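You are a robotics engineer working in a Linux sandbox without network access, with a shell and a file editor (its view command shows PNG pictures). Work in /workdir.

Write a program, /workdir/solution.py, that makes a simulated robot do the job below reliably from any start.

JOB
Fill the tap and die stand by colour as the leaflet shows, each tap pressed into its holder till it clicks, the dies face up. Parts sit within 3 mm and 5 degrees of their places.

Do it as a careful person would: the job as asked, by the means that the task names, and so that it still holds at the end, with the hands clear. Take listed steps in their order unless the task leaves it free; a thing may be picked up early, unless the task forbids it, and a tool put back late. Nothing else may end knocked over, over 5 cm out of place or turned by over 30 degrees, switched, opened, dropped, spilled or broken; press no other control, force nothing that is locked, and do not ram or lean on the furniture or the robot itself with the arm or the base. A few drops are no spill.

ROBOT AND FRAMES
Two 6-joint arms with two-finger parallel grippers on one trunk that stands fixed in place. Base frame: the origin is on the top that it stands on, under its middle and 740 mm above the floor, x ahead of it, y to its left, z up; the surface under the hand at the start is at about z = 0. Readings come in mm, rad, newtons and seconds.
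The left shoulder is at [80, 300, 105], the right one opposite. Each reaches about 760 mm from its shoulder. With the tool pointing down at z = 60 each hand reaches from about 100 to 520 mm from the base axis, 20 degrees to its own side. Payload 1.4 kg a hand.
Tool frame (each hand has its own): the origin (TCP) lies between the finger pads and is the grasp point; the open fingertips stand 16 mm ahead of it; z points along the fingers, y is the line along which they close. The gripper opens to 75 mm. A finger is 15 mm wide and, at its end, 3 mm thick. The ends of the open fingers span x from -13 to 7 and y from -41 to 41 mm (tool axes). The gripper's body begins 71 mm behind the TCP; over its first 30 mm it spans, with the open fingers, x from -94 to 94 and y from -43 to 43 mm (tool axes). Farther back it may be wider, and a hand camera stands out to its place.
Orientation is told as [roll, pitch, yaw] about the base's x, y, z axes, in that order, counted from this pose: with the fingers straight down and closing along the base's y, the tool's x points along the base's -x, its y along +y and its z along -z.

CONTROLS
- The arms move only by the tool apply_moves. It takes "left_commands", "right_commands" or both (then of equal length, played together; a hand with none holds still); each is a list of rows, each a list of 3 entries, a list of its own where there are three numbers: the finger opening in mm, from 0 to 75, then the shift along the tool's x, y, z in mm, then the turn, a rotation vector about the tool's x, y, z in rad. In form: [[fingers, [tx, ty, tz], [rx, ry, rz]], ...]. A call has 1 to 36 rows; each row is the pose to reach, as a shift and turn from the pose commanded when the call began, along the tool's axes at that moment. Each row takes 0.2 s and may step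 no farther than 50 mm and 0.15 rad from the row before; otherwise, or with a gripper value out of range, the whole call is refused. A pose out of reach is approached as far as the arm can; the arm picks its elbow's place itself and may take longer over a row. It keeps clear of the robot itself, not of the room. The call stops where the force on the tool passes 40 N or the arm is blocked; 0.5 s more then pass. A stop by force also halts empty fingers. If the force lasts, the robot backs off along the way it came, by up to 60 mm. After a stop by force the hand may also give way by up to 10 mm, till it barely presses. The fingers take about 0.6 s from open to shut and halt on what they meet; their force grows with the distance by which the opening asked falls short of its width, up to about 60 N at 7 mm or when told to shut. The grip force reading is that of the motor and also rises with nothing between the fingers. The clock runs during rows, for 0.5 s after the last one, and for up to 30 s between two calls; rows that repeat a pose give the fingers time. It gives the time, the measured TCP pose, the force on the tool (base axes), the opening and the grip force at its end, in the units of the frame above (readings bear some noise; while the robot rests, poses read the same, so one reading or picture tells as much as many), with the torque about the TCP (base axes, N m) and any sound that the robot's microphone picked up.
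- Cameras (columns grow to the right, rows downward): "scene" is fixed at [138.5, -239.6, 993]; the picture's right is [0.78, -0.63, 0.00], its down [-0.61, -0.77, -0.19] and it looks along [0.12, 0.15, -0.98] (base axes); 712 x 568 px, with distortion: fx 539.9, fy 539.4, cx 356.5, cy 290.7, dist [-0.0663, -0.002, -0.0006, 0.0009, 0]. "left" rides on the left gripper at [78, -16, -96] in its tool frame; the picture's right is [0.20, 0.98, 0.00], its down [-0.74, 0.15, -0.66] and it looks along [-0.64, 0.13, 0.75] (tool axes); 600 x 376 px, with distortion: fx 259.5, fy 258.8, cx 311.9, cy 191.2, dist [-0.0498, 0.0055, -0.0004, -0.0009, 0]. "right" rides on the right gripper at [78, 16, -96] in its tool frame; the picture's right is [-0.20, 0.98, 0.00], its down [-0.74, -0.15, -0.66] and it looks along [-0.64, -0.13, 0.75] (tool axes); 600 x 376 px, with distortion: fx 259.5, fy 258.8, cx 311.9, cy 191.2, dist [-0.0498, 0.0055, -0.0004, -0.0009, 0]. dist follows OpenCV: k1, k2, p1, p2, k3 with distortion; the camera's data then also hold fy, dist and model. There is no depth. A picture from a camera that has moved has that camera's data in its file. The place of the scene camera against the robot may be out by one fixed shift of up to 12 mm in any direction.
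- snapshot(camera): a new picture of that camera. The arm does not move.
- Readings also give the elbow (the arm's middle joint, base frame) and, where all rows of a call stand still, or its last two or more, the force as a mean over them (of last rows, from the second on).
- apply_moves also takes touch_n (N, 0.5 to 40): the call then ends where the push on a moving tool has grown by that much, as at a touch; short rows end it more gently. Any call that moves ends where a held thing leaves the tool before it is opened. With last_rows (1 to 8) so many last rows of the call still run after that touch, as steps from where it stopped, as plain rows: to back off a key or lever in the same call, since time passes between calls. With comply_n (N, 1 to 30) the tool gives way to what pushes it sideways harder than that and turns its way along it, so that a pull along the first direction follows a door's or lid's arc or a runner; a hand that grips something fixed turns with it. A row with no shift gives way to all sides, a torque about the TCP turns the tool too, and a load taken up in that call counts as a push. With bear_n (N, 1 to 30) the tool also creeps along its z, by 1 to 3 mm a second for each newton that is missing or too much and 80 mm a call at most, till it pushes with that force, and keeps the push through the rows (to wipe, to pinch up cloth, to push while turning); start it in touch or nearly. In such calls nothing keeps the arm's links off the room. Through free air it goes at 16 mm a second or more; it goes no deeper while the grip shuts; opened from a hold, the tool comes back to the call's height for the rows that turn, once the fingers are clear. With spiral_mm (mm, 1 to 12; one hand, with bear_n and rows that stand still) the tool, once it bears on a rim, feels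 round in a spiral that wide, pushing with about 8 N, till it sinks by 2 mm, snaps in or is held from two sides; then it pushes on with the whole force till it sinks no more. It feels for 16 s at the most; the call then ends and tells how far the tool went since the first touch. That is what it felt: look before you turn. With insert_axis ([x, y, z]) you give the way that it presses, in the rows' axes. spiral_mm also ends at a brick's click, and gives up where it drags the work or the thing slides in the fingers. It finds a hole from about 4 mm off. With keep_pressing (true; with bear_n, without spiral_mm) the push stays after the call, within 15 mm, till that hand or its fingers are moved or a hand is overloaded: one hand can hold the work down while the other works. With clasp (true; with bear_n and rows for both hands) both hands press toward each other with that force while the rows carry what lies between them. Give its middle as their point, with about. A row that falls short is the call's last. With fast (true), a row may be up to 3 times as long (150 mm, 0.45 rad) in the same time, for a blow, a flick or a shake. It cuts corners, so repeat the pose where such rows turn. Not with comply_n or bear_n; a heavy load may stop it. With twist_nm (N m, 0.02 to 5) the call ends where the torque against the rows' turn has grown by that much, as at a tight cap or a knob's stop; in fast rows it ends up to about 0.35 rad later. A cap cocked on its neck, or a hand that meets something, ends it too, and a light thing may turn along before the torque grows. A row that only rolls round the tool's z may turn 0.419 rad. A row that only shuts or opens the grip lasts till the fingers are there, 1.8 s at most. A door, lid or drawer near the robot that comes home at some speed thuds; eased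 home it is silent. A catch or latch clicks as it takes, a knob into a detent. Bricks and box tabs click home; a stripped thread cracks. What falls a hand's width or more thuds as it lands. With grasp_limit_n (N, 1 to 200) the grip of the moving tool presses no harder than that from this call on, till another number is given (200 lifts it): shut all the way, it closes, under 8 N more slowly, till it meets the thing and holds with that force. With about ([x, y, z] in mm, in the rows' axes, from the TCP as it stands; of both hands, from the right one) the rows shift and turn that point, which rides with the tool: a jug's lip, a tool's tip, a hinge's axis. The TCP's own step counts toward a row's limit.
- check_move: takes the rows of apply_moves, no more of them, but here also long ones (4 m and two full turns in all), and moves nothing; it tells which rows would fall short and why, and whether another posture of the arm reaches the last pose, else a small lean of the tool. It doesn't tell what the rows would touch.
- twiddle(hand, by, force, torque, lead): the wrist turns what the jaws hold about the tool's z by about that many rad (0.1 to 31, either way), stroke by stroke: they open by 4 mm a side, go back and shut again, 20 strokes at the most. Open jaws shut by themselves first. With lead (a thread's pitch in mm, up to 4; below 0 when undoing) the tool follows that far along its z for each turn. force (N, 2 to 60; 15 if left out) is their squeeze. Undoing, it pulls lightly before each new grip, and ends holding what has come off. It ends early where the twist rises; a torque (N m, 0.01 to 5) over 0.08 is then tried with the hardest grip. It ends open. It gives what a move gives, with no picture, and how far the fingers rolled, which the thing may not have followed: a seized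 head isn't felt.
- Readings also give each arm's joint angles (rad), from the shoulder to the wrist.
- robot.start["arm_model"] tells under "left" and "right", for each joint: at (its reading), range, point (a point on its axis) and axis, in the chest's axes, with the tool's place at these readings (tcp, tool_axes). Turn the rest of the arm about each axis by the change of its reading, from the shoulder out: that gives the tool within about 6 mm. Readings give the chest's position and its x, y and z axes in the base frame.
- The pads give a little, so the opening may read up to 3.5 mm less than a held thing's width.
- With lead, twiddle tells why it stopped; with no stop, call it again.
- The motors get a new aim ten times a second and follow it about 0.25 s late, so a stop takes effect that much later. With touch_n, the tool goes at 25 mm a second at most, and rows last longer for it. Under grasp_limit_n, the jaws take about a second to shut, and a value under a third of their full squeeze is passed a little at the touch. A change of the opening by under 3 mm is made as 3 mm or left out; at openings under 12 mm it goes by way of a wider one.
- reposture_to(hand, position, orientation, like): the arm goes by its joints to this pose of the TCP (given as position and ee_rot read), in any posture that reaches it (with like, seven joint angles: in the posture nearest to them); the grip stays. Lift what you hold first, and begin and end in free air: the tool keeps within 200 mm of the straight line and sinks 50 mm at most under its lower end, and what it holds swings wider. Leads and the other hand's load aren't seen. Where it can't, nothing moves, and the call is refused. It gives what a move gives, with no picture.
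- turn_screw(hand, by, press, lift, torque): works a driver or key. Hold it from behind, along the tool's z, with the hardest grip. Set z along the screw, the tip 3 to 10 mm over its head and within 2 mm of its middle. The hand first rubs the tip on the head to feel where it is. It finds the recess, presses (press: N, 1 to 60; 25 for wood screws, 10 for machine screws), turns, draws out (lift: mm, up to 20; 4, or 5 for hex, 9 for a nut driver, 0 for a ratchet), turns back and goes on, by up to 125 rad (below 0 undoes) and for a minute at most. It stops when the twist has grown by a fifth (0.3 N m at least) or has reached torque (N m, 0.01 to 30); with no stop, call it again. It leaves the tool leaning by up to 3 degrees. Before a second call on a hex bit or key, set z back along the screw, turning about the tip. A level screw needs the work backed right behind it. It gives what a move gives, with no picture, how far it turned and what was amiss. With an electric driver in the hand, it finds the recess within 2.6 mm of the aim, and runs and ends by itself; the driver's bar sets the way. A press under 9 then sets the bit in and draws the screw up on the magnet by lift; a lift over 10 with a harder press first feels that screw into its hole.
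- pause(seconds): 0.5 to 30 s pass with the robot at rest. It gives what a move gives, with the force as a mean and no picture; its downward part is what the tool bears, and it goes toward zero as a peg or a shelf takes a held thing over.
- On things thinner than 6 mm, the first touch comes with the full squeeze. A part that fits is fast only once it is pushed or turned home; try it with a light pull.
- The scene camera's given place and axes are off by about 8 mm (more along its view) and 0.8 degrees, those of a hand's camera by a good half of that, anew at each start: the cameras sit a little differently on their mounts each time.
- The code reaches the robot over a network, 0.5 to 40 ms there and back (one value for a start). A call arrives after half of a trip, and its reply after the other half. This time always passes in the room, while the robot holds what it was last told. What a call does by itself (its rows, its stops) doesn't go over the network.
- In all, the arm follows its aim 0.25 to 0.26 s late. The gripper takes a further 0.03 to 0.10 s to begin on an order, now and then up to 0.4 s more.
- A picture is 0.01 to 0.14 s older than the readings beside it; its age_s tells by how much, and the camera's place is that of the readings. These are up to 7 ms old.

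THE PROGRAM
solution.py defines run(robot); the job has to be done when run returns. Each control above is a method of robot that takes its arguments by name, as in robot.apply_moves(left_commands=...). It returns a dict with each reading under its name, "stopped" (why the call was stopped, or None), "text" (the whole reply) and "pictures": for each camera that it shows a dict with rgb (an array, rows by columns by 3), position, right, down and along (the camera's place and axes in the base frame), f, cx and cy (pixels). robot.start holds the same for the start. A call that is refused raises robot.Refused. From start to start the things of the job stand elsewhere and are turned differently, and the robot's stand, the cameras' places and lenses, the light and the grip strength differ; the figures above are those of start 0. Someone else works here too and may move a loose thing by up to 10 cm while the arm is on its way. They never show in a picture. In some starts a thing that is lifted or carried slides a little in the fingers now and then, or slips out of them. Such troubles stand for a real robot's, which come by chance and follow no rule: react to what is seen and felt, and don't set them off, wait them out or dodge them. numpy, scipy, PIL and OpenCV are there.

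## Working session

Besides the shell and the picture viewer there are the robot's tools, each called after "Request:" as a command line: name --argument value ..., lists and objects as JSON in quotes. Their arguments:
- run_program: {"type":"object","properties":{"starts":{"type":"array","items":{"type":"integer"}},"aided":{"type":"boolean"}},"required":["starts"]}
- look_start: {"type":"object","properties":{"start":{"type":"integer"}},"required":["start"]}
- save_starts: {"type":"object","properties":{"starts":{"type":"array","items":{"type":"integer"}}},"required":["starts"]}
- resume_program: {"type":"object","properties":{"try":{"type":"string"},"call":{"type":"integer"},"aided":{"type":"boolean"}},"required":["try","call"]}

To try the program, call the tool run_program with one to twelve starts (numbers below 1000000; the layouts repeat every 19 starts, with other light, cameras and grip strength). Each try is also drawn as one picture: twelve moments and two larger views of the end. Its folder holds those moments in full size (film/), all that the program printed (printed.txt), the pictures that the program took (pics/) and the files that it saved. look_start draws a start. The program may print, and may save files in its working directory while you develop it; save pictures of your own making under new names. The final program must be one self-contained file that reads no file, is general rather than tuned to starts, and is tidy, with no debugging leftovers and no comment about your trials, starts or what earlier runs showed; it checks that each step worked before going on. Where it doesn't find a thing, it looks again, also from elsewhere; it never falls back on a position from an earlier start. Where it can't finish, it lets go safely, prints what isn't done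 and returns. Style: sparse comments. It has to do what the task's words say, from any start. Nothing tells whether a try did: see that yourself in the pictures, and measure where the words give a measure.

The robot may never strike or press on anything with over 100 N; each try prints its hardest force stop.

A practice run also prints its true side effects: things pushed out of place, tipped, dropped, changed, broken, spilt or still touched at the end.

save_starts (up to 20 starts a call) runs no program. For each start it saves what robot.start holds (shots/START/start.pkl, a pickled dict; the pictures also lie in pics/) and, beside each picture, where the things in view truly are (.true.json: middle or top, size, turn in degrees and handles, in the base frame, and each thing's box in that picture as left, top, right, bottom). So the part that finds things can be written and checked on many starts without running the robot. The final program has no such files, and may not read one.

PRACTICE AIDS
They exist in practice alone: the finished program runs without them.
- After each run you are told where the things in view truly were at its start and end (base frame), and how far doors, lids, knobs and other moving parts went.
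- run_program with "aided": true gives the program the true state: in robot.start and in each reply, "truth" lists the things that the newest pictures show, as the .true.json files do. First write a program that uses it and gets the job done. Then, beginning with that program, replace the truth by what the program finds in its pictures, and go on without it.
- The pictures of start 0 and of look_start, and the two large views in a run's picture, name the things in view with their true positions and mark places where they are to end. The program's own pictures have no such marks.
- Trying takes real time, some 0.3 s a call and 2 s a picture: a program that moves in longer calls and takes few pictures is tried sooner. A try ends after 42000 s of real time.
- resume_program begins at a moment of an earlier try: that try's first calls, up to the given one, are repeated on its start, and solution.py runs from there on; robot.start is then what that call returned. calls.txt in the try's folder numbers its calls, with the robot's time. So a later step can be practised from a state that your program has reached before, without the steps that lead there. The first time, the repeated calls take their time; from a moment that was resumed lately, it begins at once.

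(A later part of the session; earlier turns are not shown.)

Request:
run_program --starts '[483,484,485,486,487,488,489,490,491,492,493,494]'

```text
start 483: the program ran to its end; ended at 1910 s after 1035 calls; force stops 0; side effects: none; picture: runs/059_start483/film.png
truly, at the start (base frame, mm): yellow tap holder middle [227.0, -341.0, 23.0], turned -78.0 degrees; yellow banded die middle [409.0, 270.0, 6.0], turned 149.0 degrees; red tap holder middle [427.0, -324.0, 23.0], turned 177.0 degrees; red banded die middle [244.0, 126.0, 7.0], turned -97.0 degrees; green tap holder middle [212.0, -118.0, 23.0], turned -126.0 degrees; green banded die middle [462.0, 146.0, 9.0], turned -98.0 degrees; blue tap holder middle [346.0, -385.0, 23.0], turned -79.0 degrees; blue banded die middle [112.0, 103.0, 11.0], turned 137.0 degrees; yellow ringed tap middle [340.0, 54.0, 49.0], turned -89.0 degrees; red ringed tap middle [210.0, 52.0, 54.0], turned -89.0 degrees; green ringed tap middle [405.0, 55.0, 61.0], turned -89.0 degrees; blue ringed tap middle [275.0, 53.0, 64.0], turned -89.0 degrees; knurled nut middle [307.0, 388.0, 86.0], turned -90.0 degrees; scrap tray middle [307.0, 261.0, 15.0], turned -90.0 degrees; pipe guide middle [307.0, 433.0, 77.0], turned -90.0 degrees; die head cover middle [307.0, 433.0, 71.0], turned -90.0 degrees
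truly, at the end (base frame, mm): yellow tap holder middle [357.0, -50.0, 29.0], turned -66.0 degrees; yellow banded die middle [297.0, -50.0, 27.0], turned 61.0 degrees; red tap holder middle [357.0, -115.0, 29.0], turned 95.0 degrees; red banded die middle [297.0, -115.0, 29.0], turned 171.0 degrees; green tap holder middle [357.0, -181.0, 29.0], turned -156.0 degrees; green banded die middle [297.0, -182.0, 31.0], turned -151.0 degrees; blue tap holder middle [357.0, -254.0, 29.0], turned -138.0 degrees; blue banded die middle [297.0, -254.0, 33.0], turned 173.0 degrees; yellow ringed tap middle [357.0, -50.0, 72.0], turned -77.0 degrees; red ringed tap middle [357.0, -115.0, 77.0], turned 142.0 degrees; green ringed tap middle [357.0, -181.0, 84.0], turned -113.0 degrees; blue ringed tap middle [357.0, -254.0, 87.0], turned -138.0 degrees; scrap tray middle [307.0, 261.0, 15.0], turned -90.0 degrees; draining block middle [307.0, 55.0, 14.0], turned -89.0 degrees; die head leaflet middle [616.0, 378.0, 133.0], turned -90.0 degrees; tap set leaflet middle [630.0, -138.0, 133.0], turned -91.0 degrees
All dies, holders and taps are in place.

start 484: the program ran to its end; ended at 757 s after 519 calls; force stops 0; side effects: none; picture: runs/059_start484/film.png
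truly, at the start (base frame, mm): yellow tap holder middle [331.0, -399.0, 23.0], turned 94.0 degrees; yellow banded die middle [495.0, 239.0, 6.0], turned -157.0 degrees; red tap holder middle [484.0, -196.0, 23.0], turned -39.0 degrees; red banded die middle [388.0, 130.0, 7.0], turned 88.0 degrees; green tap holder middle [226.0, -376.0, 23.0], turned 49.0 degrees; green banded die middle [457.0, 151.0, 9.0], turned -87.0 degrees; blue tap holder middle [493.0, -388.0, 23.0], turned -32.0 degrees; blue banded die middle [211.0, 180.0, 11.0], turned 167.0 degrees; yellow ringed tap middle [370.0, 62.0, 49.0], turned -87.0 degrees; red ringed tap middle [240.0, 55.0, 54.0], turned -87.0 degrees; green ringed tap middle [435.0, 66.0, 61.0], turned -87.0 degrees; blue ringed tap middle [305.0, 58.0, 64.0], turned -87.0 degrees; knurled nut middle [357.0, 388.0, 86.0], turned -90.0 degrees; scrap tray middle [357.0, 261.0, 15.0], turned -90.0 degrees; chaser middle [333.0, 409.0, 45.0], turned -135.0 degrees; pipe guide middle [357.0, 433.0, 77.0], turned -90.0 degrees
truly, at the end (base frame, mm): yellow tap holder middle [407.0, -50.0, 29.0], turned 35.0 degrees; yellow banded die middle [347.0, -50.0, 27.0], turned 150.0 degrees; red tap holder middle [407.0, -115.0, 29.0], turned -83.0 degrees; red banded die middle [347.0, -115.0, 29.0], turned 25.0 degrees; green tap holder middle [407.0, -181.0, 29.0], turned -1.0 degrees; green banded die middle [347.0, -182.0, 31.0], turned -159.0 degrees; blue tap holder middle [407.0, -254.0, 29.0], turned 73.0 degrees; blue banded die middle [347.0, -254.0, 33.0], turned 149.0 degrees; yellow ringed tap middle [407.0, -50.0, 72.0], turned -87.0 degrees; red ringed tap middle [407.0, -115.0, 77.0], turned -126.0 degrees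; green ringed tap middle [407.0, -181.0, 84.0], turned -111.0 degrees; blue ringed tap middle [407.0, -254.0, 87.0], turned -136.0 degrees; die head cover middle [357.0, 433.0, 71.0], turned -90.0 degrees; scrap tray middle [357.0, 261.0, 15.0], turned -90.0 degrees; draining block middle [337.0, 61.0, 14.0], turned -86.0 degrees; planet pin middle [250.0, 635.0, 36.0], turned -90.0 degrees
All dies, holders and taps are in place.

start 485: the program ran to its end; ended at 781 s after 496 calls; force stops 0; side effects: none; picture: runs/059_start485/film.png
truly, at the start (base frame, mm): yellow tap holder middle [328.0, -430.0, 23.0], turned -158.0 degrees; yellow banded die middle [526.0, -21.0, 6.0], turned 164.0 degrees; red tap holder middle [585.0, -405.0, 23.0], turned -6.0 degrees; red banded die middle [299.0, 68.0, 7.0], turned -9.0 degrees; green tap holder middle [154.0, -330.0, 23.0], turned 20.0 degrees; green banded die middle [412.0, 89.0, 9.0], turned -102.0 degrees; blue tap holder middle [446.0, -428.0, 23.0], turned -121.0 degrees; blue banded die middle [211.0, 96.0, 11.0], turned 150.0 degrees; yellow ringed tap middle [402.0, 6.0, 49.0], turned -90.0 degrees; red ringed tap middle [272.0, 6.0, 54.0], turned -90.0 degrees; green ringed tap middle [467.0, 6.0, 61.0], turned -90.0 degrees; blue ringed tap middle [337.0, 6.0, 64.0], turned -90.0 degrees; knurled nut middle [357.0, 338.0, 86.0], turned -90.0 degrees; pipe guide middle [357.0, 383.0, 77.0], turned -90.0 degrees; die head cover middle [357.0, 383.0, 71.0], turned -90.0 degrees; chaser middle [381.0, 407.0, 45.0], turned 45.0 degrees
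truly, at the end (base frame, mm): yellow tap holder middle [407.0, -100.0, 29.0], turned -76.0 degrees; yellow banded die middle [347.0, -100.0, 27.0], turned 129.0 degrees; red tap holder middle [407.0, -165.0, 29.0], turned 27.0 degrees; red banded die middle [347.0, -165.0, 29.0], turned -14.0 degrees; green tap holder middle [407.0, -232.0, 29.0], turned 32.0 degrees; green banded die middle [347.0, -232.0, 31.0], turned -76.0 degrees; blue tap holder middle [407.0, -304.0, 29.0], turned -54.0 degrees; blue banded die middle [347.0, -304.0, 33.0], turned 43.0 degrees; yellow ringed tap middle [407.0, -100.0, 72.0], turned -90.0 degrees; red ringed tap middle [407.0, -165.0, 77.0], turned -149.0 degrees; green ringed tap middle [407.0, -232.0, 84.0], turned -115.0 degrees; blue ringed tap middle [407.0, -304.0, 87.0], turned -140.0 degrees; knurled nut middle [357.0, 338.0, 86.0], turned -90.0 degrees; pipe guide middle [357.0, 383.0, 77.0], turned -90.0 degrees; die head cover middle [357.0, 383.0, 71.0], turned -90.0 degrees; knurled nut middle [357.0, 428.0, 86.0], turned -90.0 degrees
All dies, holders and taps are in place.

start 486: the program ran to its end; ended at 746 s after 514 calls; force stops 0; side effects: none; picture: runs/059_start486/film.png
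truly, at the start (base frame, mm): yellow tap holder middle [254.0, -361.0, 23.0], turned -48.0 degrees; yellow banded die middle [582.0, 79.0, 6.0], turned -24.0 degrees; red tap holder middle [480.0, -307.0, 23.0], turned -113.0 degrees; red banded die middle [302.0, 73.0, 7.0], turned -90.0 degrees; green tap holder middle [343.0, -440.0, 23.0], turned -101.0 degrees; green banded die middle [491.0, 96.0, 9.0], turned -64.0 degrees; blue tap holder middle [488.0, -433.0, 23.0], turned 98.0 degrees; blue banded die middle [155.0, 47.0, 11.0], turned 101.0 degrees; yellow ringed tap middle [402.0, 6.0, 49.0], turned -90.0 degrees; red ringed tap middle [272.0, 6.0, 54.0], turned -90.0 degrees; green ringed tap middle [467.0, 6.0, 61.0], turned -90.0 degrees; blue ringed tap middle [337.0, 6.0, 64.0], turned -90.0 degrees; knurled nut middle [357.0, 338.0, 86.0], turned -90.0 degrees; chaser middle [381.0, 359.0, 45.0], turned -45.0 degrees; pipe guide middle [357.0, 383.0, 77.0], turned -90.0 degrees; die head cover middle [357.0, 383.0, 71.0], turned -90.0 degrees
truly, at the end (base frame, mm): yellow tap holder middle [407.0, -100.0, 29.0], turned -36.0 degrees; yellow banded die middle [347.0, -100.0, 27.0], turned -2.0 degrees; red tap holder middle [407.0, -165.0, 29.0], turned -140.0 degrees; red banded die middle [347.0, -165.0, 29.0], turned -157.0 degrees; green tap holder middle [407.0, -231.0, 29.0], turned 111.0 degrees; green banded die middle [346.0, -232.0, 31.0], turned 139.0 degrees; blue tap holder middle [407.0, -304.0, 29.0], turned -172.0 degrees; blue banded die middle [347.0, -304.0, 33.0], turned -11.0 degrees; yellow ringed tap middle [407.0, -100.0, 72.0], turned -90.0 degrees; red ringed tap middle [407.0, -165.0, 77.0], turned -148.0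 degrees; green ringed tap middle [407.0, -231.0, 84.0], turned -113.0 degrees; blue ringed tap middle [407.0, -304.0, 87.0], turned -139.0 degrees; knurled nut middle [357.0, 338.0, 86.0], turned -90.0 degrees; pipe guide middle [357.0, 383.0, 77.0], turned -90.0 degrees; die head cover middle [357.0, 383.0, 71.0], turned -90.0 degrees; knurled nut middle [357.0, 428.0, 86.0], turned -90.0 degrees
All dies, holders and taps are in place.

start 487: the program ran to its end; ended at 3166 s after 1461 calls; force stops 0; side effects: tr holder10 on the floor; picture: runs/059_start487/film.png
truly, at the start (base frame, mm): yellow tap holder middle [221.0, -611.0, 23.0], turned 133.0 degrees; yellow banded die middle [528.0, -105.0, 6.0], turned -128.0 degrees; red tap holder middle [484.0, -591.0, 23.0], turned 113.0 degrees; red banded die middle [286.0, -110.0, 7.0], turned 42.0 degrees; green tap holder middle [125.0, -453.0, 23.0], turned -135.0 degrees; green banded die middle [404.0, -111.0, 9.0], turned -94.0 degrees; blue tap holder middle [347.0, -615.0, 23.0], turned 85.0 degrees; blue banded die middle [149.0, -135.0, 11.0], turned -131.0 degrees; yellow ringed tap middle [400.0, -197.0, 49.0], turned -92.0 degrees; red ringed tap middle [270.0, -192.0, 54.0], turned -92.0 degrees; green ringed tap middle [465.0, -199.0, 61.0], turned -92.0 degrees; blue ringed tap middle [335.0, -194.0, 64.0], turned -92.0 degrees; knurled nut middle [357.0, 228.0, 86.0], turned -90.0 degrees; pipe guide middle [357.0, 183.0, 77.0], turned -90.0 degrees; die head cover middle [357.0, 183.0, 71.0], turned -90.0 degrees; draining block middle [368.0, -196.0, 14.0], turned -92.0 degrees
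truly, at the end (base frame, mm): yellow tap holder middle [-154.0, -361.0, -721.0], turned -141.0 degrees; yellow banded die middle [348.0, -300.0, 27.0], turned -151.0 degrees; red tap holder middle [407.0, -365.0, 29.0], turned 125.0 degrees; red banded die middle [347.0, -365.0, 29.0], turned 0.0 degrees; green tap holder middle [407.0, -432.0, 29.0], turned -73.0 degrees; green banded die middle [347.0, -432.0, 31.0], turned -137.0 degrees; blue tap holder middle [407.0, -504.0, 29.0], turned 54.0 degrees; blue banded die middle [347.0, -504.0, 33.0], turned 126.0 degrees; yellow ringed tap middle [400.0, -196.0, 49.0], turned -92.0 degrees; red ringed tap middle [407.0, -365.0, 77.0], turned -102.0 degrees; green ringed tap middle [407.0, -432.0, 84.0], turned -128.0 degrees; blue ringed tap middle [407.0, -504.0, 87.0], turned -146.0 degrees; die head cover middle [357.0, 183.0, 71.0], turned -90.0 degrees; knurled nut middle [357.0, 138.0, 86.0], turned -90.0 degrees; draining block middle [368.0, -195.0, 14.0], turned -92.0 degrees; scrap tray middle [357.0, 11.0, 15.0], turned -90.0 degrees
Not done: yellow holder (the arm was stopped), yellow tap

start 488: the program ran to its end; ended at 620 s after 424 calls; force stops 0; side effects: none; picture: runs/059_start488/film.png
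truly, at the start (base frame, mm): yellow tap holder middle [334.0, -374.0, 23.0], turned 25.0 degrees; yellow banded die middle [526.0, 75.0, 6.0], turned -61.0 degrees; red tap holder middle [484.0, -220.0, 23.0], turned 6.0 degrees; red banded die middle [372.0, 81.0, 7.0], turned -126.0 degrees; green tap holder middle [245.0, -314.0, 23.0], turned 23.0 degrees; green banded die middle [448.0, 78.0, 9.0], turned -88.0 degrees; blue tap holder middle [492.0, -365.0, 23.0], turned -115.0 degrees; blue banded die middle [163.0, -25.0, 11.0], turned 43.0 degrees; yellow ringed tap middle [383.0, 9.0, 49.0], turned -89.0 degrees; red ringed tap middle [253.0, 8.0, 54.0], turned -89.0 degrees; green ringed tap middle [448.0, 10.0, 61.0], turned -89.0 degrees; blue ringed tap middle [318.0, 8.0, 64.0], turned -89.0 degrees; knurled nut middle [357.0, 338.0, 86.0], turned -90.0 degrees; pipe guide middle [357.0, 383.0, 77.0], turned -90.0 degrees; die head cover middle [357.0, 383.0, 71.0], turned -90.0 degrees; chaser middle [381.0, 407.0, 45.0], turned 45.0 degrees
truly, at the end (base frame, mm): yellow tap holder middle [407.0, -100.0, 29.0], turned 119.0 degrees; yellow banded die middle [347.0, -100.0, 27.0], turned -53.0 degrees; red tap holder middle [407.0, -165.0, 29.0], turned -31.0 degrees; red banded die middle [348.0, -165.0, 29.0], turned 173.0 degrees; green tap holder middle [407.0, -232.0, 29.0], turned 2.0 degrees; green banded die middle [347.0, -232.0, 31.0], turned -158.0 degrees; blue tap holder middle [407.0, -304.0, 29.0], turned -120.0 degrees; blue banded die middle [347.0, -304.0, 33.0], turned 8.0 degrees; yellow ringed tap middle [407.0, -100.0, 72.0], turned -91.0 degrees; red ringed tap middle [407.0, -165.0, 77.0], turned -153.0 degrees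; green ringed tap middle [407.0, -232.0, 84.0], turned -115.0 degrees; blue ringed tap middle [407.0, -304.0, 87.0], turned -141.0 degrees; scrap tray middle [357.0, 211.0, 15.0], turned -90.0 degrees; draining block middle [351.0, 9.0, 14.0], turned -89.0 degrees; tap set leaflet middle [648.0, -195.0, 133.0], turned -89.0 degrees; die head leaflet middle [666.0, 328.0, 133.0], turned -90.0 degrees
All dies, holders and taps are in place.

start 489: the program ran to its end; ended at 614 s after 431 calls; force stops 0; side effects: none; picture: runs/059_start489/film.png
truly, at the start (base frame, mm): yellow tap holder middle [428.0, -390.0, 23.0], turned -25.0 degrees; yellow banded die middle [496.0, 104.0, 6.0], turned -132.0 degrees; red tap holder middle [513.0, -453.0, 23.0], turned -42.0 degrees; red banded die middle [230.0, 89.0, 7.0], turned -36.0 degrees; green tap holder middle [238.0, -251.0, 23.0], turned -147.0 degrees; green banded die middle [430.0, 82.0, 9.0], turned -103.0 degrees; blue tap holder middle [265.0, -404.0, 23.0], turned 118.0 degrees; blue banded die middle [108.0, 27.0, 11.0], turned -20.0 degrees; yellow ringed tap middle [437.0, 9.0, 49.0], turned -89.0 degrees; red ringed tap middle [307.0, 7.0, 54.0], turned -89.0 degrees; green ringed tap middle [502.0, 9.0, 61.0], turned -89.0 degrees; blue ringed tap middle [372.0, 8.0, 64.0], turned -89.0 degrees; knurled nut middle [357.0, 338.0, 86.0], turned -90.0 degrees; chaser middle [381.0, 359.0, 45.0], turned -45.0 degrees; pipe guide middle [357.0, 383.0, 77.0], turned -90.0 degrees; die head cover middle [357.0, 383.0, 71.0], turned -90.0 degrees
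truly, at the end (base frame, mm): yellow tap holder middle [407.0, -100.0, 29.0], turned 32.0 degrees; yellow banded die middle [347.0, -100.0, 27.0], turned -174.0 degrees; red tap holder middle [407.0, -165.0, 29.0], turned -17.0 degrees; red banded die middle [347.0, -165.0, 29.0], turned -77.0 degrees; green tap holder middle [407.0, -232.0, 29.0], turned -127.0 degrees; green banded die middle [347.0, -232.0, 31.0], turned -149.0 degrees; blue tap holder middle [407.0, -304.0, 29.0], turned -154.0 degrees; blue banded die middle [347.0, -304.0, 33.0], turned -41.0 degrees; yellow ringed tap middle [407.0, -100.0, 72.0], turned -87.0 degrees; red ringed tap middle [407.0, -165.0, 77.0], turned -144.0 degrees; green ringed tap middle [407.0, -232.0, 84.0], turned -113.0 degrees; blue ringed tap middle [407.0, -304.0, 87.0], turned -135.0 degrees; knurled nut middle [357.0, 338.0, 86.0], turned -90.0 degrees; pipe guide middle [357.0, 383.0, 77.0], turned -90.0 degrees; die head cover middle [357.0, 383.0, 71.0], turned -90.0 degrees; knurled nut middle [357.0, 428.0, 86.0], turned -90.0 degrees
All dies, holders and taps are in place.

start 490: the program ran to its end; ended at 738 s after 508 calls; force stops 0; side effects: none; picture: runs/059_start490/film.png
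truly, at the start (base frame, mm): yellow tap holder middle [163.0, -246.0, 23.0], turned -96.0 degrees; yellow banded die middle [466.0, 190.0, 6.0], turned 85.0 degrees; red tap holder middle [437.0, -343.0, 23.0], turned 8.0 degrees; red banded die middle [280.0, 145.0, 7.0], turned -102.0 degrees; green tap holder middle [279.0, -352.0, 23.0], turned -157.0 degrees; green banded die middle [383.0, 155.0, 9.0], turned -84.0 degrees; blue tap holder middle [431.0, -265.0, 23.0], turned -86.0 degrees; blue banded die middle [44.0, 110.0, 11.0], turned 98.0 degrees; yellow ringed tap middle [323.0, 63.0, 49.0], turned -94.0 degrees; red ringed tap middle [193.0, 72.0, 54.0], turned -94.0 degrees; green ringed tap middle [388.0, 59.0, 61.0], turned -94.0 degrees; blue ringed tap middle [258.0, 68.0, 64.0], turned -94.0 degrees; knurled nut middle [307.0, 388.0, 86.0], turned -90.0 degrees; scrap tray middle [307.0, 261.0, 15.0], turned -90.0 degrees; chaser middle [331.0, 409.0, 45.0], turned -45.0 degrees; pipe guide middle [307.0, 433.0, 77.0], turned -90.0 degrees
truly, at the end (base frame, mm): yellow tap holder middle [357.0, -50.0, 29.0], turned -135.0 degrees; yellow banded die middle [297.0, -50.0, 27.0], turned 109.0 degrees; red tap holder middle [357.0, -115.0, 29.0], turned 72.0 degrees; red banded die middle [297.0, -115.0, 29.0], turned -43.0 degrees; green tap holder middle [357.0, -182.0, 29.0], turned 169.0 degrees; green banded die middle [297.0, -182.0, 31.0], turned 168.0 degrees; blue tap holder middle [357.0, -254.0, 29.0], turned -71.0 degrees; blue banded die middle [297.0, -254.0, 33.0], turned 94.0 degrees; yellow ringed tap middle [357.0, -50.0, 72.0], turned -113.0 degrees; red ringed tap middle [357.0, -115.0, 77.0], turned -134.0 degrees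; green ringed tap middle [357.0, -182.0, 84.0], turned -122.0 degrees; blue ringed tap middle [357.0, -254.0, 87.0], turned -147.0 degrees; knurled nut middle [307.0, 388.0, 86.0], turned -90.0 degrees; pipe guide middle [307.0, 433.0, 77.0], turned -90.0 degrees; die head cover middle [307.0, 433.0, 71.0], turned -90.0 degrees; chaser middle [331.0, 409.0, 45.0], turned -45.0 degrees
All dies, holders and taps are in place.

start 491: the program ran to its end; ended at 625 s after 454 calls; force stops 0; side effects: none; picture: runs/059_start491/film.png
truly, at the start (base frame, mm): yellow tap holder middle [238.0, -354.0, 23.0], turned -124.0 degrees; yellow banded die middle [492.0, 187.0, 6.0], turned 35.0 degrees; red tap holder middle [561.0, -396.0, 23.0], turned -4.0 degrees; red banded die middle [312.0, 104.0, 7.0], turned -93.0 degrees; green tap holder middle [228.0, -181.0, 23.0], turned -46.0 degrees; green banded die middle [426.0, 86.0, 9.0], turned 55.0 degrees; blue tap holder middle [484.0, -243.0, 23.0], turned 114.0 degrees; blue banded die middle [113.0, 54.0, 11.0], turned -170.0 degrees; yellow ringed tap middle [368.0, -8.0, 49.0], turned -95.0 degrees; red ringed tap middle [239.0, 3.0, 54.0], turned -95.0 degrees; green ringed tap middle [433.0, -14.0, 61.0], turned -95.0 degrees; blue ringed tap middle [304.0, -3.0, 64.0], turned -95.0 degrees; knurled nut middle [357.0, 338.0, 86.0], turned -90.0 degrees; chaser middle [381.0, 359.0, 45.0], turned -45.0 degrees; pipe guide middle [357.0, 383.0, 77.0], turned -90.0 degrees; die head cover middle [357.0, 383.0, 71.0], turned -90.0 degrees
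truly, at the end (base frame, mm): yellow tap holder middle [407.0, -100.0, 29.0], turned -63.0 degrees; yellow banded die middle [347.0, -100.0, 27.0], turned -17.0 degrees; red tap holder middle [406.0, -165.0, 29.0], turned 42.0 degrees; red banded die middle [347.0, -165.0, 29.0], turned -17.0 degrees; green tap holder middle [407.0, -232.0, 29.0], turned -108.0 degrees; green banded die middle [347.0, -232.0, 31.0], turned 70.0 degrees; blue tap holder middle [407.0, -304.0, 29.0], turned 117.0 degrees; blue banded die middle [347.0, -304.0, 33.0], turned 154.0 degrees; yellow ringed tap middle [407.0, -100.0, 72.0], turned -85.0 degrees; red ringed tap middle [406.0, -165.0, 77.0], turned -151.0 degrees; green ringed tap middle [407.0, -232.0, 84.0], turned -121.0 degrees; blue ringed tap middle [407.0, -304.0, 87.0], turned -148.0 degrees; knurled nut middle [357.0, 338.0, 86.0], turned -90.0 degrees; pipe guide middle [357.0, 383.0, 77.0], turned -90.0 degrees; die head cover middle [357.0, 383.0, 71.0], turned -90.0 degrees; knurled nut middle [357.0, 428.0, 86.0], turned -90.0 degrees
All dies, holders and taps are in place.

start 492: the program ran to its end; ended at 821 s after 534 calls; force stops 0; side effects: none; picture: runs/059_start492/film.png
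truly, at the start (base frame, mm): yellow tap holder middle [344.0, -419.0, 23.0], turned -1.0 degrees; yellow banded die middle [663.0, 6.0, 6.0], turned -27.0 degrees; red tap holder middle [493.0, -341.0, 23.0], turned 150.0 degrees; red banded die middle [346.0, 85.0, 7.0], turned -70.0 degrees; green tap holder middle [207.0, -247.0, 23.0], turned 82.0 degrees; green banded die middle [540.0, 35.0, 9.0], turned -71.0 degrees; blue tap holder middle [486.0, -436.0, 23.0], turned 61.0 degrees; blue banded die middle [154.0, 183.0, 11.0], turned 77.0 degrees; yellow ringed tap middle [321.0, 1.0, 49.0], turned -83.0 degrees; red ringed tap middle [192.0, -16.0, 54.0], turned -83.0 degrees; green ringed tap middle [385.0, 9.0, 61.0], turned -83.0 degrees; blue ringed tap middle [256.0, -8.0, 64.0], turned -83.0 degrees; knurled nut middle [357.0, 338.0, 86.0], turned -90.0 degrees; pipe guide middle [357.0, 383.0, 77.0], turned -90.0 degrees; die head cover middle [357.0, 383.0, 71.0], turned -90.0 degrees; chaser middle [381.0, 407.0, 45.0], turned 45.0 degrees
truly, at the end (base frame, mm): yellow tap holder middle [407.0, -100.0, 29.0], turned 28.0 degrees; yellow banded die middle [347.0, -100.0, 27.0], turned -62.0 degrees; red tap holder middle [407.0, -165.0, 29.0], turned 112.0 degrees; red banded die middle [347.0, -165.0, 29.0], turned -59.0 degrees; green tap holder middle [407.0, -232.0, 29.0], turned 73.0 degrees; green banded die middle [347.0, -232.0, 31.0], turned -55.0 degrees; blue tap holder middle [407.0, -304.0, 29.0], turned 165.0 degrees; blue banded die middle [347.0, -304.0, 33.0], turned -27.0 degrees; yellow ringed tap middle [407.0, -100.0, 72.0], turned -90.0 degrees; red ringed tap middle [407.0, -165.0, 77.0], turned -154.0 degrees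; green ringed tap middle [407.0, -232.0, 84.0], turned -114.0 degrees; blue ringed tap middle [407.0, -304.0, 87.0], turned -141.0 degrees; knurled nut middle [357.0, 338.0, 86.0], turned -90.0 degrees; die head cover middle [357.0, 383.0, 71.0], turned -90.0 degrees; scrap tray middle [357.0, 211.0, 15.0], turned -90.0 degrees; planet pin middle [250.0, 585.0, 36.0], turned -90.0 degrees
All dies, holders and taps are in place.

start 493: the program ran to its end; ended at 674 s after 443 calls; force stops 0; side effects: none; picture: runs/059_start493/film.png
truly, at the start (base frame, mm): yellow tap holder middle [468.0, -377.0, 23.0], turned -54.0 degrees; yellow banded die middle [569.0, 30.0, 6.0], turned -23.0 degrees; red tap holder middle [526.0, -246.0, 23.0], turned -111.0 degrees; red banded die middle [333.0, 94.0, 7.0], turned -91.0 degrees; green tap holder middle [210.0, -144.0, 23.0], turned 149.0 degrees; green banded die middle [432.0, 94.0, 9.0], turned 100.0 degrees; blue tap holder middle [380.0, -418.0, 23.0], turned -110.0 degrees; blue banded die middle [230.0, 126.0, 11.0], turned 152.0 degrees; yellow ringed tap middle [361.0, 13.0, 49.0], turned -83.0 degrees; red ringed tap middle [232.0, -4.0, 54.0], turned -83.0 degrees; green ringed tap middle [426.0, 21.0, 61.0], turned -83.0 degrees; blue ringed tap middle [297.0, 4.0, 64.0], turned -83.0 degrees; knurled nut middle [357.0, 338.0, 86.0], turned -90.0 degrees; pipe guide middle [357.0, 383.0, 77.0], turned -90.0 degrees; die head cover middle [357.0, 383.0, 71.0], turned -90.0 degrees; chaser middle [333.0, 359.0, 45.0], turned -135.0 degrees
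truly, at the end (base frame, mm): yellow tap holder middle [407.0, -100.0, 29.0], turned 11.0 degrees; yellow banded die middle [347.0, -100.0, 27.0], turned -128.0 degrees; red tap holder middle [407.0, -165.0, 29.0], turned -60.0 degrees; red banded die middle [347.0, -165.0, 29.0], turned -98.0 degrees; green tap holder middle [406.0, -232.0, 29.0], turned 89.0 degrees; green banded die middle [347.0, -232.0, 31.0], turned 5.0 degrees; blue tap holder middle [407.0, -304.0, 29.0], turned -105.0 degrees; blue banded die middle [347.0, -304.0, 33.0], turned 34.0 degrees; yellow ringed tap middle [407.0, -100.0, 72.0], turned -87.0 degrees; red ringed tap middle [407.0, -165.0, 77.0], turned -146.0 degrees; green ringed tap middle [406.0, -232.0, 84.0], turned -112.0 degrees; blue ringed tap middle [407.0, -304.0, 87.0], turned -137.0 degrees; knurled nut middle [357.0, 338.0, 86.0], turned -90.0 degrees; pipe guide middle [357.0, 383.0, 77.0], turned -90.0 degrees; chaser middle [333.0, 359.0, 45.0], turned -135.0 degrees; die head cover middle [357.0, 383.0, 71.0], turned -90.0 degrees
All dies, holders and taps are in place.

start 494: the program ran to its end; ended at 783 s after 596 calls; force stops 0; side effects: none; picture: runs/059_start494/film.png
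truly, at the start (base frame, mm): yellow tap holder middle [290.0, -361.0, 23.0], turned 132.0 degrees; yellow banded die middle [612.0, 63.0, 6.0], turned -15.0 degrees; red tap holder middle [514.0, -192.0, 23.0], turned -66.0 degrees; red banded die middle [226.0, 153.0, 7.0], turned -102.0 degrees; green tap holder middle [177.0, -210.0, 23.0], turned 175.0 degrees; green banded die middle [418.0, 154.0, 9.0], turned 21.0 degrees; blue tap holder middle [508.0, -326.0, 23.0], turned -82.0 degrees; blue banded die middle [186.0, 59.0, 11.0], turned -77.0 degrees; yellow ringed tap middle [393.0, 54.0, 49.0], turned -82.0 degrees; red ringed tap middle [264.0, 36.0, 54.0], turned -82.0 degrees; green ringed tap middle [457.0, 63.0, 61.0], turned -82.0 degrees; blue ringed tap middle [329.0, 45.0, 64.0], turned -82.0 degrees; knurled nut middle [357.0, 388.0, 86.0], turned -90.0 degrees; scrap tray middle [357.0, 261.0, 15.0], turned -90.0 degrees; chaser middle [333.0, 409.0, 45.0], turned -135.0 degrees; pipe guide middle [357.0, 433.0, 77.0], turned -90.0 degrees
truly, at the end (base frame, mm): yellow tap holder middle [407.0, -50.0, 29.0], turned 171.0 degrees; yellow banded die middle [347.0, -50.0, 27.0], turned -75.0 degrees; red tap holder middle [407.0, -115.0, 29.0], turned -28.0 degrees; red banded die middle [347.0, -115.0, 29.0], turned -127.0 degrees; green tap holder middle [407.0, -182.0, 29.0], turned 143.0 degrees; green banded die middle [347.0, -182.0, 31.0], turned -81.0 degrees; blue tap holder middle [407.0, -254.0, 29.0], turned -71.0 degrees; blue banded die middle [347.0, -254.0, 33.0], turned 113.0 degrees; yellow ringed tap middle [407.0, -50.0, 72.0], turned -83.0 degrees; red ringed tap middle [407.0, -115.0, 77.0], turned -77.0 degrees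; green ringed tap middle [407.0, -182.0, 84.0], turned -106.0 degrees; blue ringed tap middle [407.0, -254.0, 87.0], turned -126.0 degrees; knurled nut middle [357.0, 388.0, 86.0], turned -90.0 degrees; die head cover middle [357.0, 433.0, 71.0], turned -90.0 degrees; scrap tray middle [357.0, 261.0, 15.0], turned -90.0 degrees; draining block middle [361.0, 50.0, 14.0], turned -82.0 degrees
All dies, holders and taps are in place.
```

```bash
cd /workdir && cat dev/ends.py dev/late.py dev/pp.py dev/q.sh; cat runs/059_start487/printed.txt; ls runs/059_start487; ls runs/059_start487/pics | wc -l; python3 dev/late.py 059
```

```text
import sys,cv2,glob,os,numpy as np
ims=[]
for d in sorted(sum((glob.glob('/workdir/runs/%s*'%a) for a in sys.argv[1:]),[])):
    fs=sorted(glob.glob(d+'/pics/*.png'),key=lambda f:int(os.path.basename(f).split('_')[0]))[-2:]
    for f in fs:
        im=np.ascontiguousarray(cv2.imread(f)[::-1,::-1][96:376,100:500])
        im=cv2.resize(im,(400,280))
        cv2.putText(im,d[-3:],(5,20),0,0.7,(0,255,255),2); ims.append(im)
while len(ims)%4: ims.append(ims[0]*0)
cv2.imwrite('/workdir/tmp/a.png',np.vstack([np.hstack(ims[i:i+4]) for i in range(0,len(ims),4)]))
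import sys,glob,os
for d in sorted(sum((glob.glob('/workdir/runs/%s*'%a) for a in sys.argv[1:]),[])):
    ns=sorted((int(os.path.basename(f).split('_')[0]),os.path.basename(f).split('_')[1][:-4]) for f in glob.glob(d+'/pics/*.png'))
    print(os.path.basename(d),'late scene:',[n for n,c in ns if c=='scene' and n>50][:6],'last:',[n for n,c in ns[-2:]])
import sys,cv2,glob,numpy as np
# scale cols run n n n ...
sc,cols,run=float(sys.argv[1]),int(sys.argv[2]),sys.argv[3]
ims=[]
for n in sys.argv[4:]:
    f=glob.glob('/workdir/runs/%s/pics/%03d_*.png'%(run,int(n)))[0]
    im=cv2.imread(f)
    if 'scene' in f: im=cv2.resize(im,(471,376)); im=np.pad(im,((0,0),(0,129),(0,0)))
    else: im=np.ascontiguousarray(im[::-1,::-1])
    cv2.putText(im,f.split('/')[-1][:-4],(5,20),0,0.7,(0,255,255),2); ims.append(cv2.resize(im,None,fx=sc,fy=sc,interpolation=cv2.INTER_AREA))
while len(ims)%cols: ims.append(ims[0]*0)
cv2.imwrite('/workdir/tmp/a.png',np.vstack([np.hstack(ims[i:i+cols]) for i in range(0,len(ims),cols)]))
#!/bin/sh
# run from to
awk -v a=${2:-0} -v b=${3:-99999} '$1>=a && $1<=b' /workdir/runs/$1/notes.txt | grep -v "pulse\|seated?\| stand \|witness\|press\|sink\|lower\|  holder\|ERR\| miss \|locate" | sed 's/  */ /g; s/np.float64//g; s/array//g' | cut -c1-120
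Not done: yellow holder (the arm was stopped), yellow tap
calls.txt
film
film.png
pics
printed.txt
solution.py
1100
059_start483 late scene: [426] last: [1088, 1090]
059_start484 late scene: [] last: [559, 561]
059_start485 late scene: [] last: [533, 535]
059_start486 late scene: [] last: [551, 554]
059_start487 late scene: [201, 212, 227, 240, 257, 270] last: [1502, 1504]
059_start488 late scene: [] last: [459, 461]
059_start489 late scene: [] last: [466, 468]
059_start490 late scene: [] last: [546, 548]
059_start491 late scene: [] last: [489, 491]
059_start492 late scene: [] last: [574, 576]
059_start493 late scene: [] last: [481, 483]
059_start494 late scene: [] last: [637, 639]
```

View /workdir/runs/059_start487/film.png

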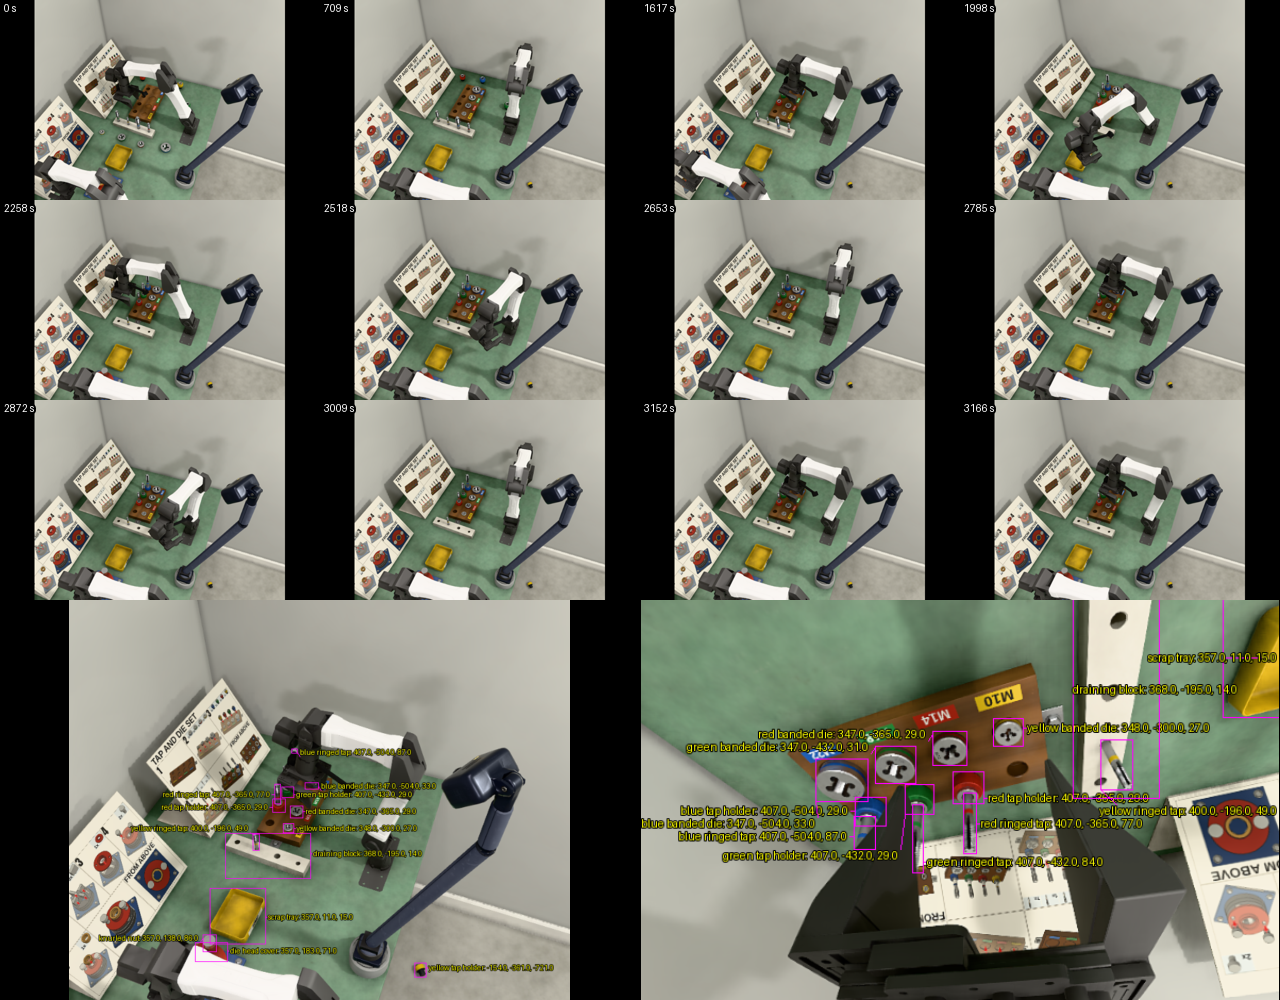

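```bash
cd /workdir && sed -n 150,215p runs/059_start487/calls.txt | cut -c1-200; grep -n -i "stop\|block" runs/059_start487/calls.txt | cut -c1-220 | head -40; ls runs/059_start487/pics | grep png | awk -F_ '$1>=160 && $1<=215' | tr '\n' ' '
```

```text
150 221.8 s snapshot
151 223.2 s apply_moves
152 224.2 s apply_moves
153 225.1 s apply_moves
154 226.2 s apply_moves
155 227.7 s apply_moves
156 227.7 s snapshot
157 233.9 s check_move
158 233.9 s check_move
159 238.7 s apply_moves
160 238.7 s snapshot
161 240.4 s apply_moves
162 240.4 s snapshot
163 241.9 s apply_moves
164 241.9 s snapshot
165 243.4 s apply_moves
166 243.4 s snapshot
167 244.9 s apply_moves
168 254.0 s apply_moves
169 254.0 s snapshot
170 258.9 s apply_moves
171 263.1 s apply_moves
172 263.2 s snapshot
173 270.4 s apply_moves
174 274.3 s apply_moves
175 274.3 s snapshot
176 274.8 s snapshot
177 281.6 s apply_moves
178 285.5 s apply_moves
179 285.6 s snapshot
180 292.0 s apply_moves
181 292.0 s snapshot
182 297.4 s apply_moves
183 297.4 s snapshot
184 302.5 s apply_moves
185 302.5 s snapshot
186 303.0 s snapshot
187 308.4 s apply_moves
188 311.6 s apply_moves
189 311.6 s snapshot
190 316.3 s apply_moves
191 321.3 s apply_moves
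192 321.3 s snapshot
193 329.1 s apply_moves
194 331.5 s apply_moves
195 331.5 s snapshot
196 335.9 s apply_moves
197 340.1 s apply_moves
198 340.1 s snapshot
199 340.6 s snapshot
200 348.1 s apply_moves
201 348.1 s snapshot
202 356.1 s apply_moves
203 359.7 s apply_moves
204 359.7 s snapshot
205 365.2 s apply_moves
206 366.9 s apply_moves
207 366.9 s snapshot
208 369.5 s apply_moves
209 372.5 s apply_moves
210 372.5 s snapshot
211 372.9 s snapshot
212 377.3 s apply_moves
213 386.1 s apply_moves
214 392.3 s apply_moves
215 392.3 s snapshot
163_right.png 169_right.png 171_right.png 178_right.png 182_right.png 185_right.png 187_right.png 189_right.png 193_right.png 196_left.png 200_right.png 201_scene.png 204_left.png 207_left.png 209_left.png 211_left.png 212_scene.png 215_right.png 
```

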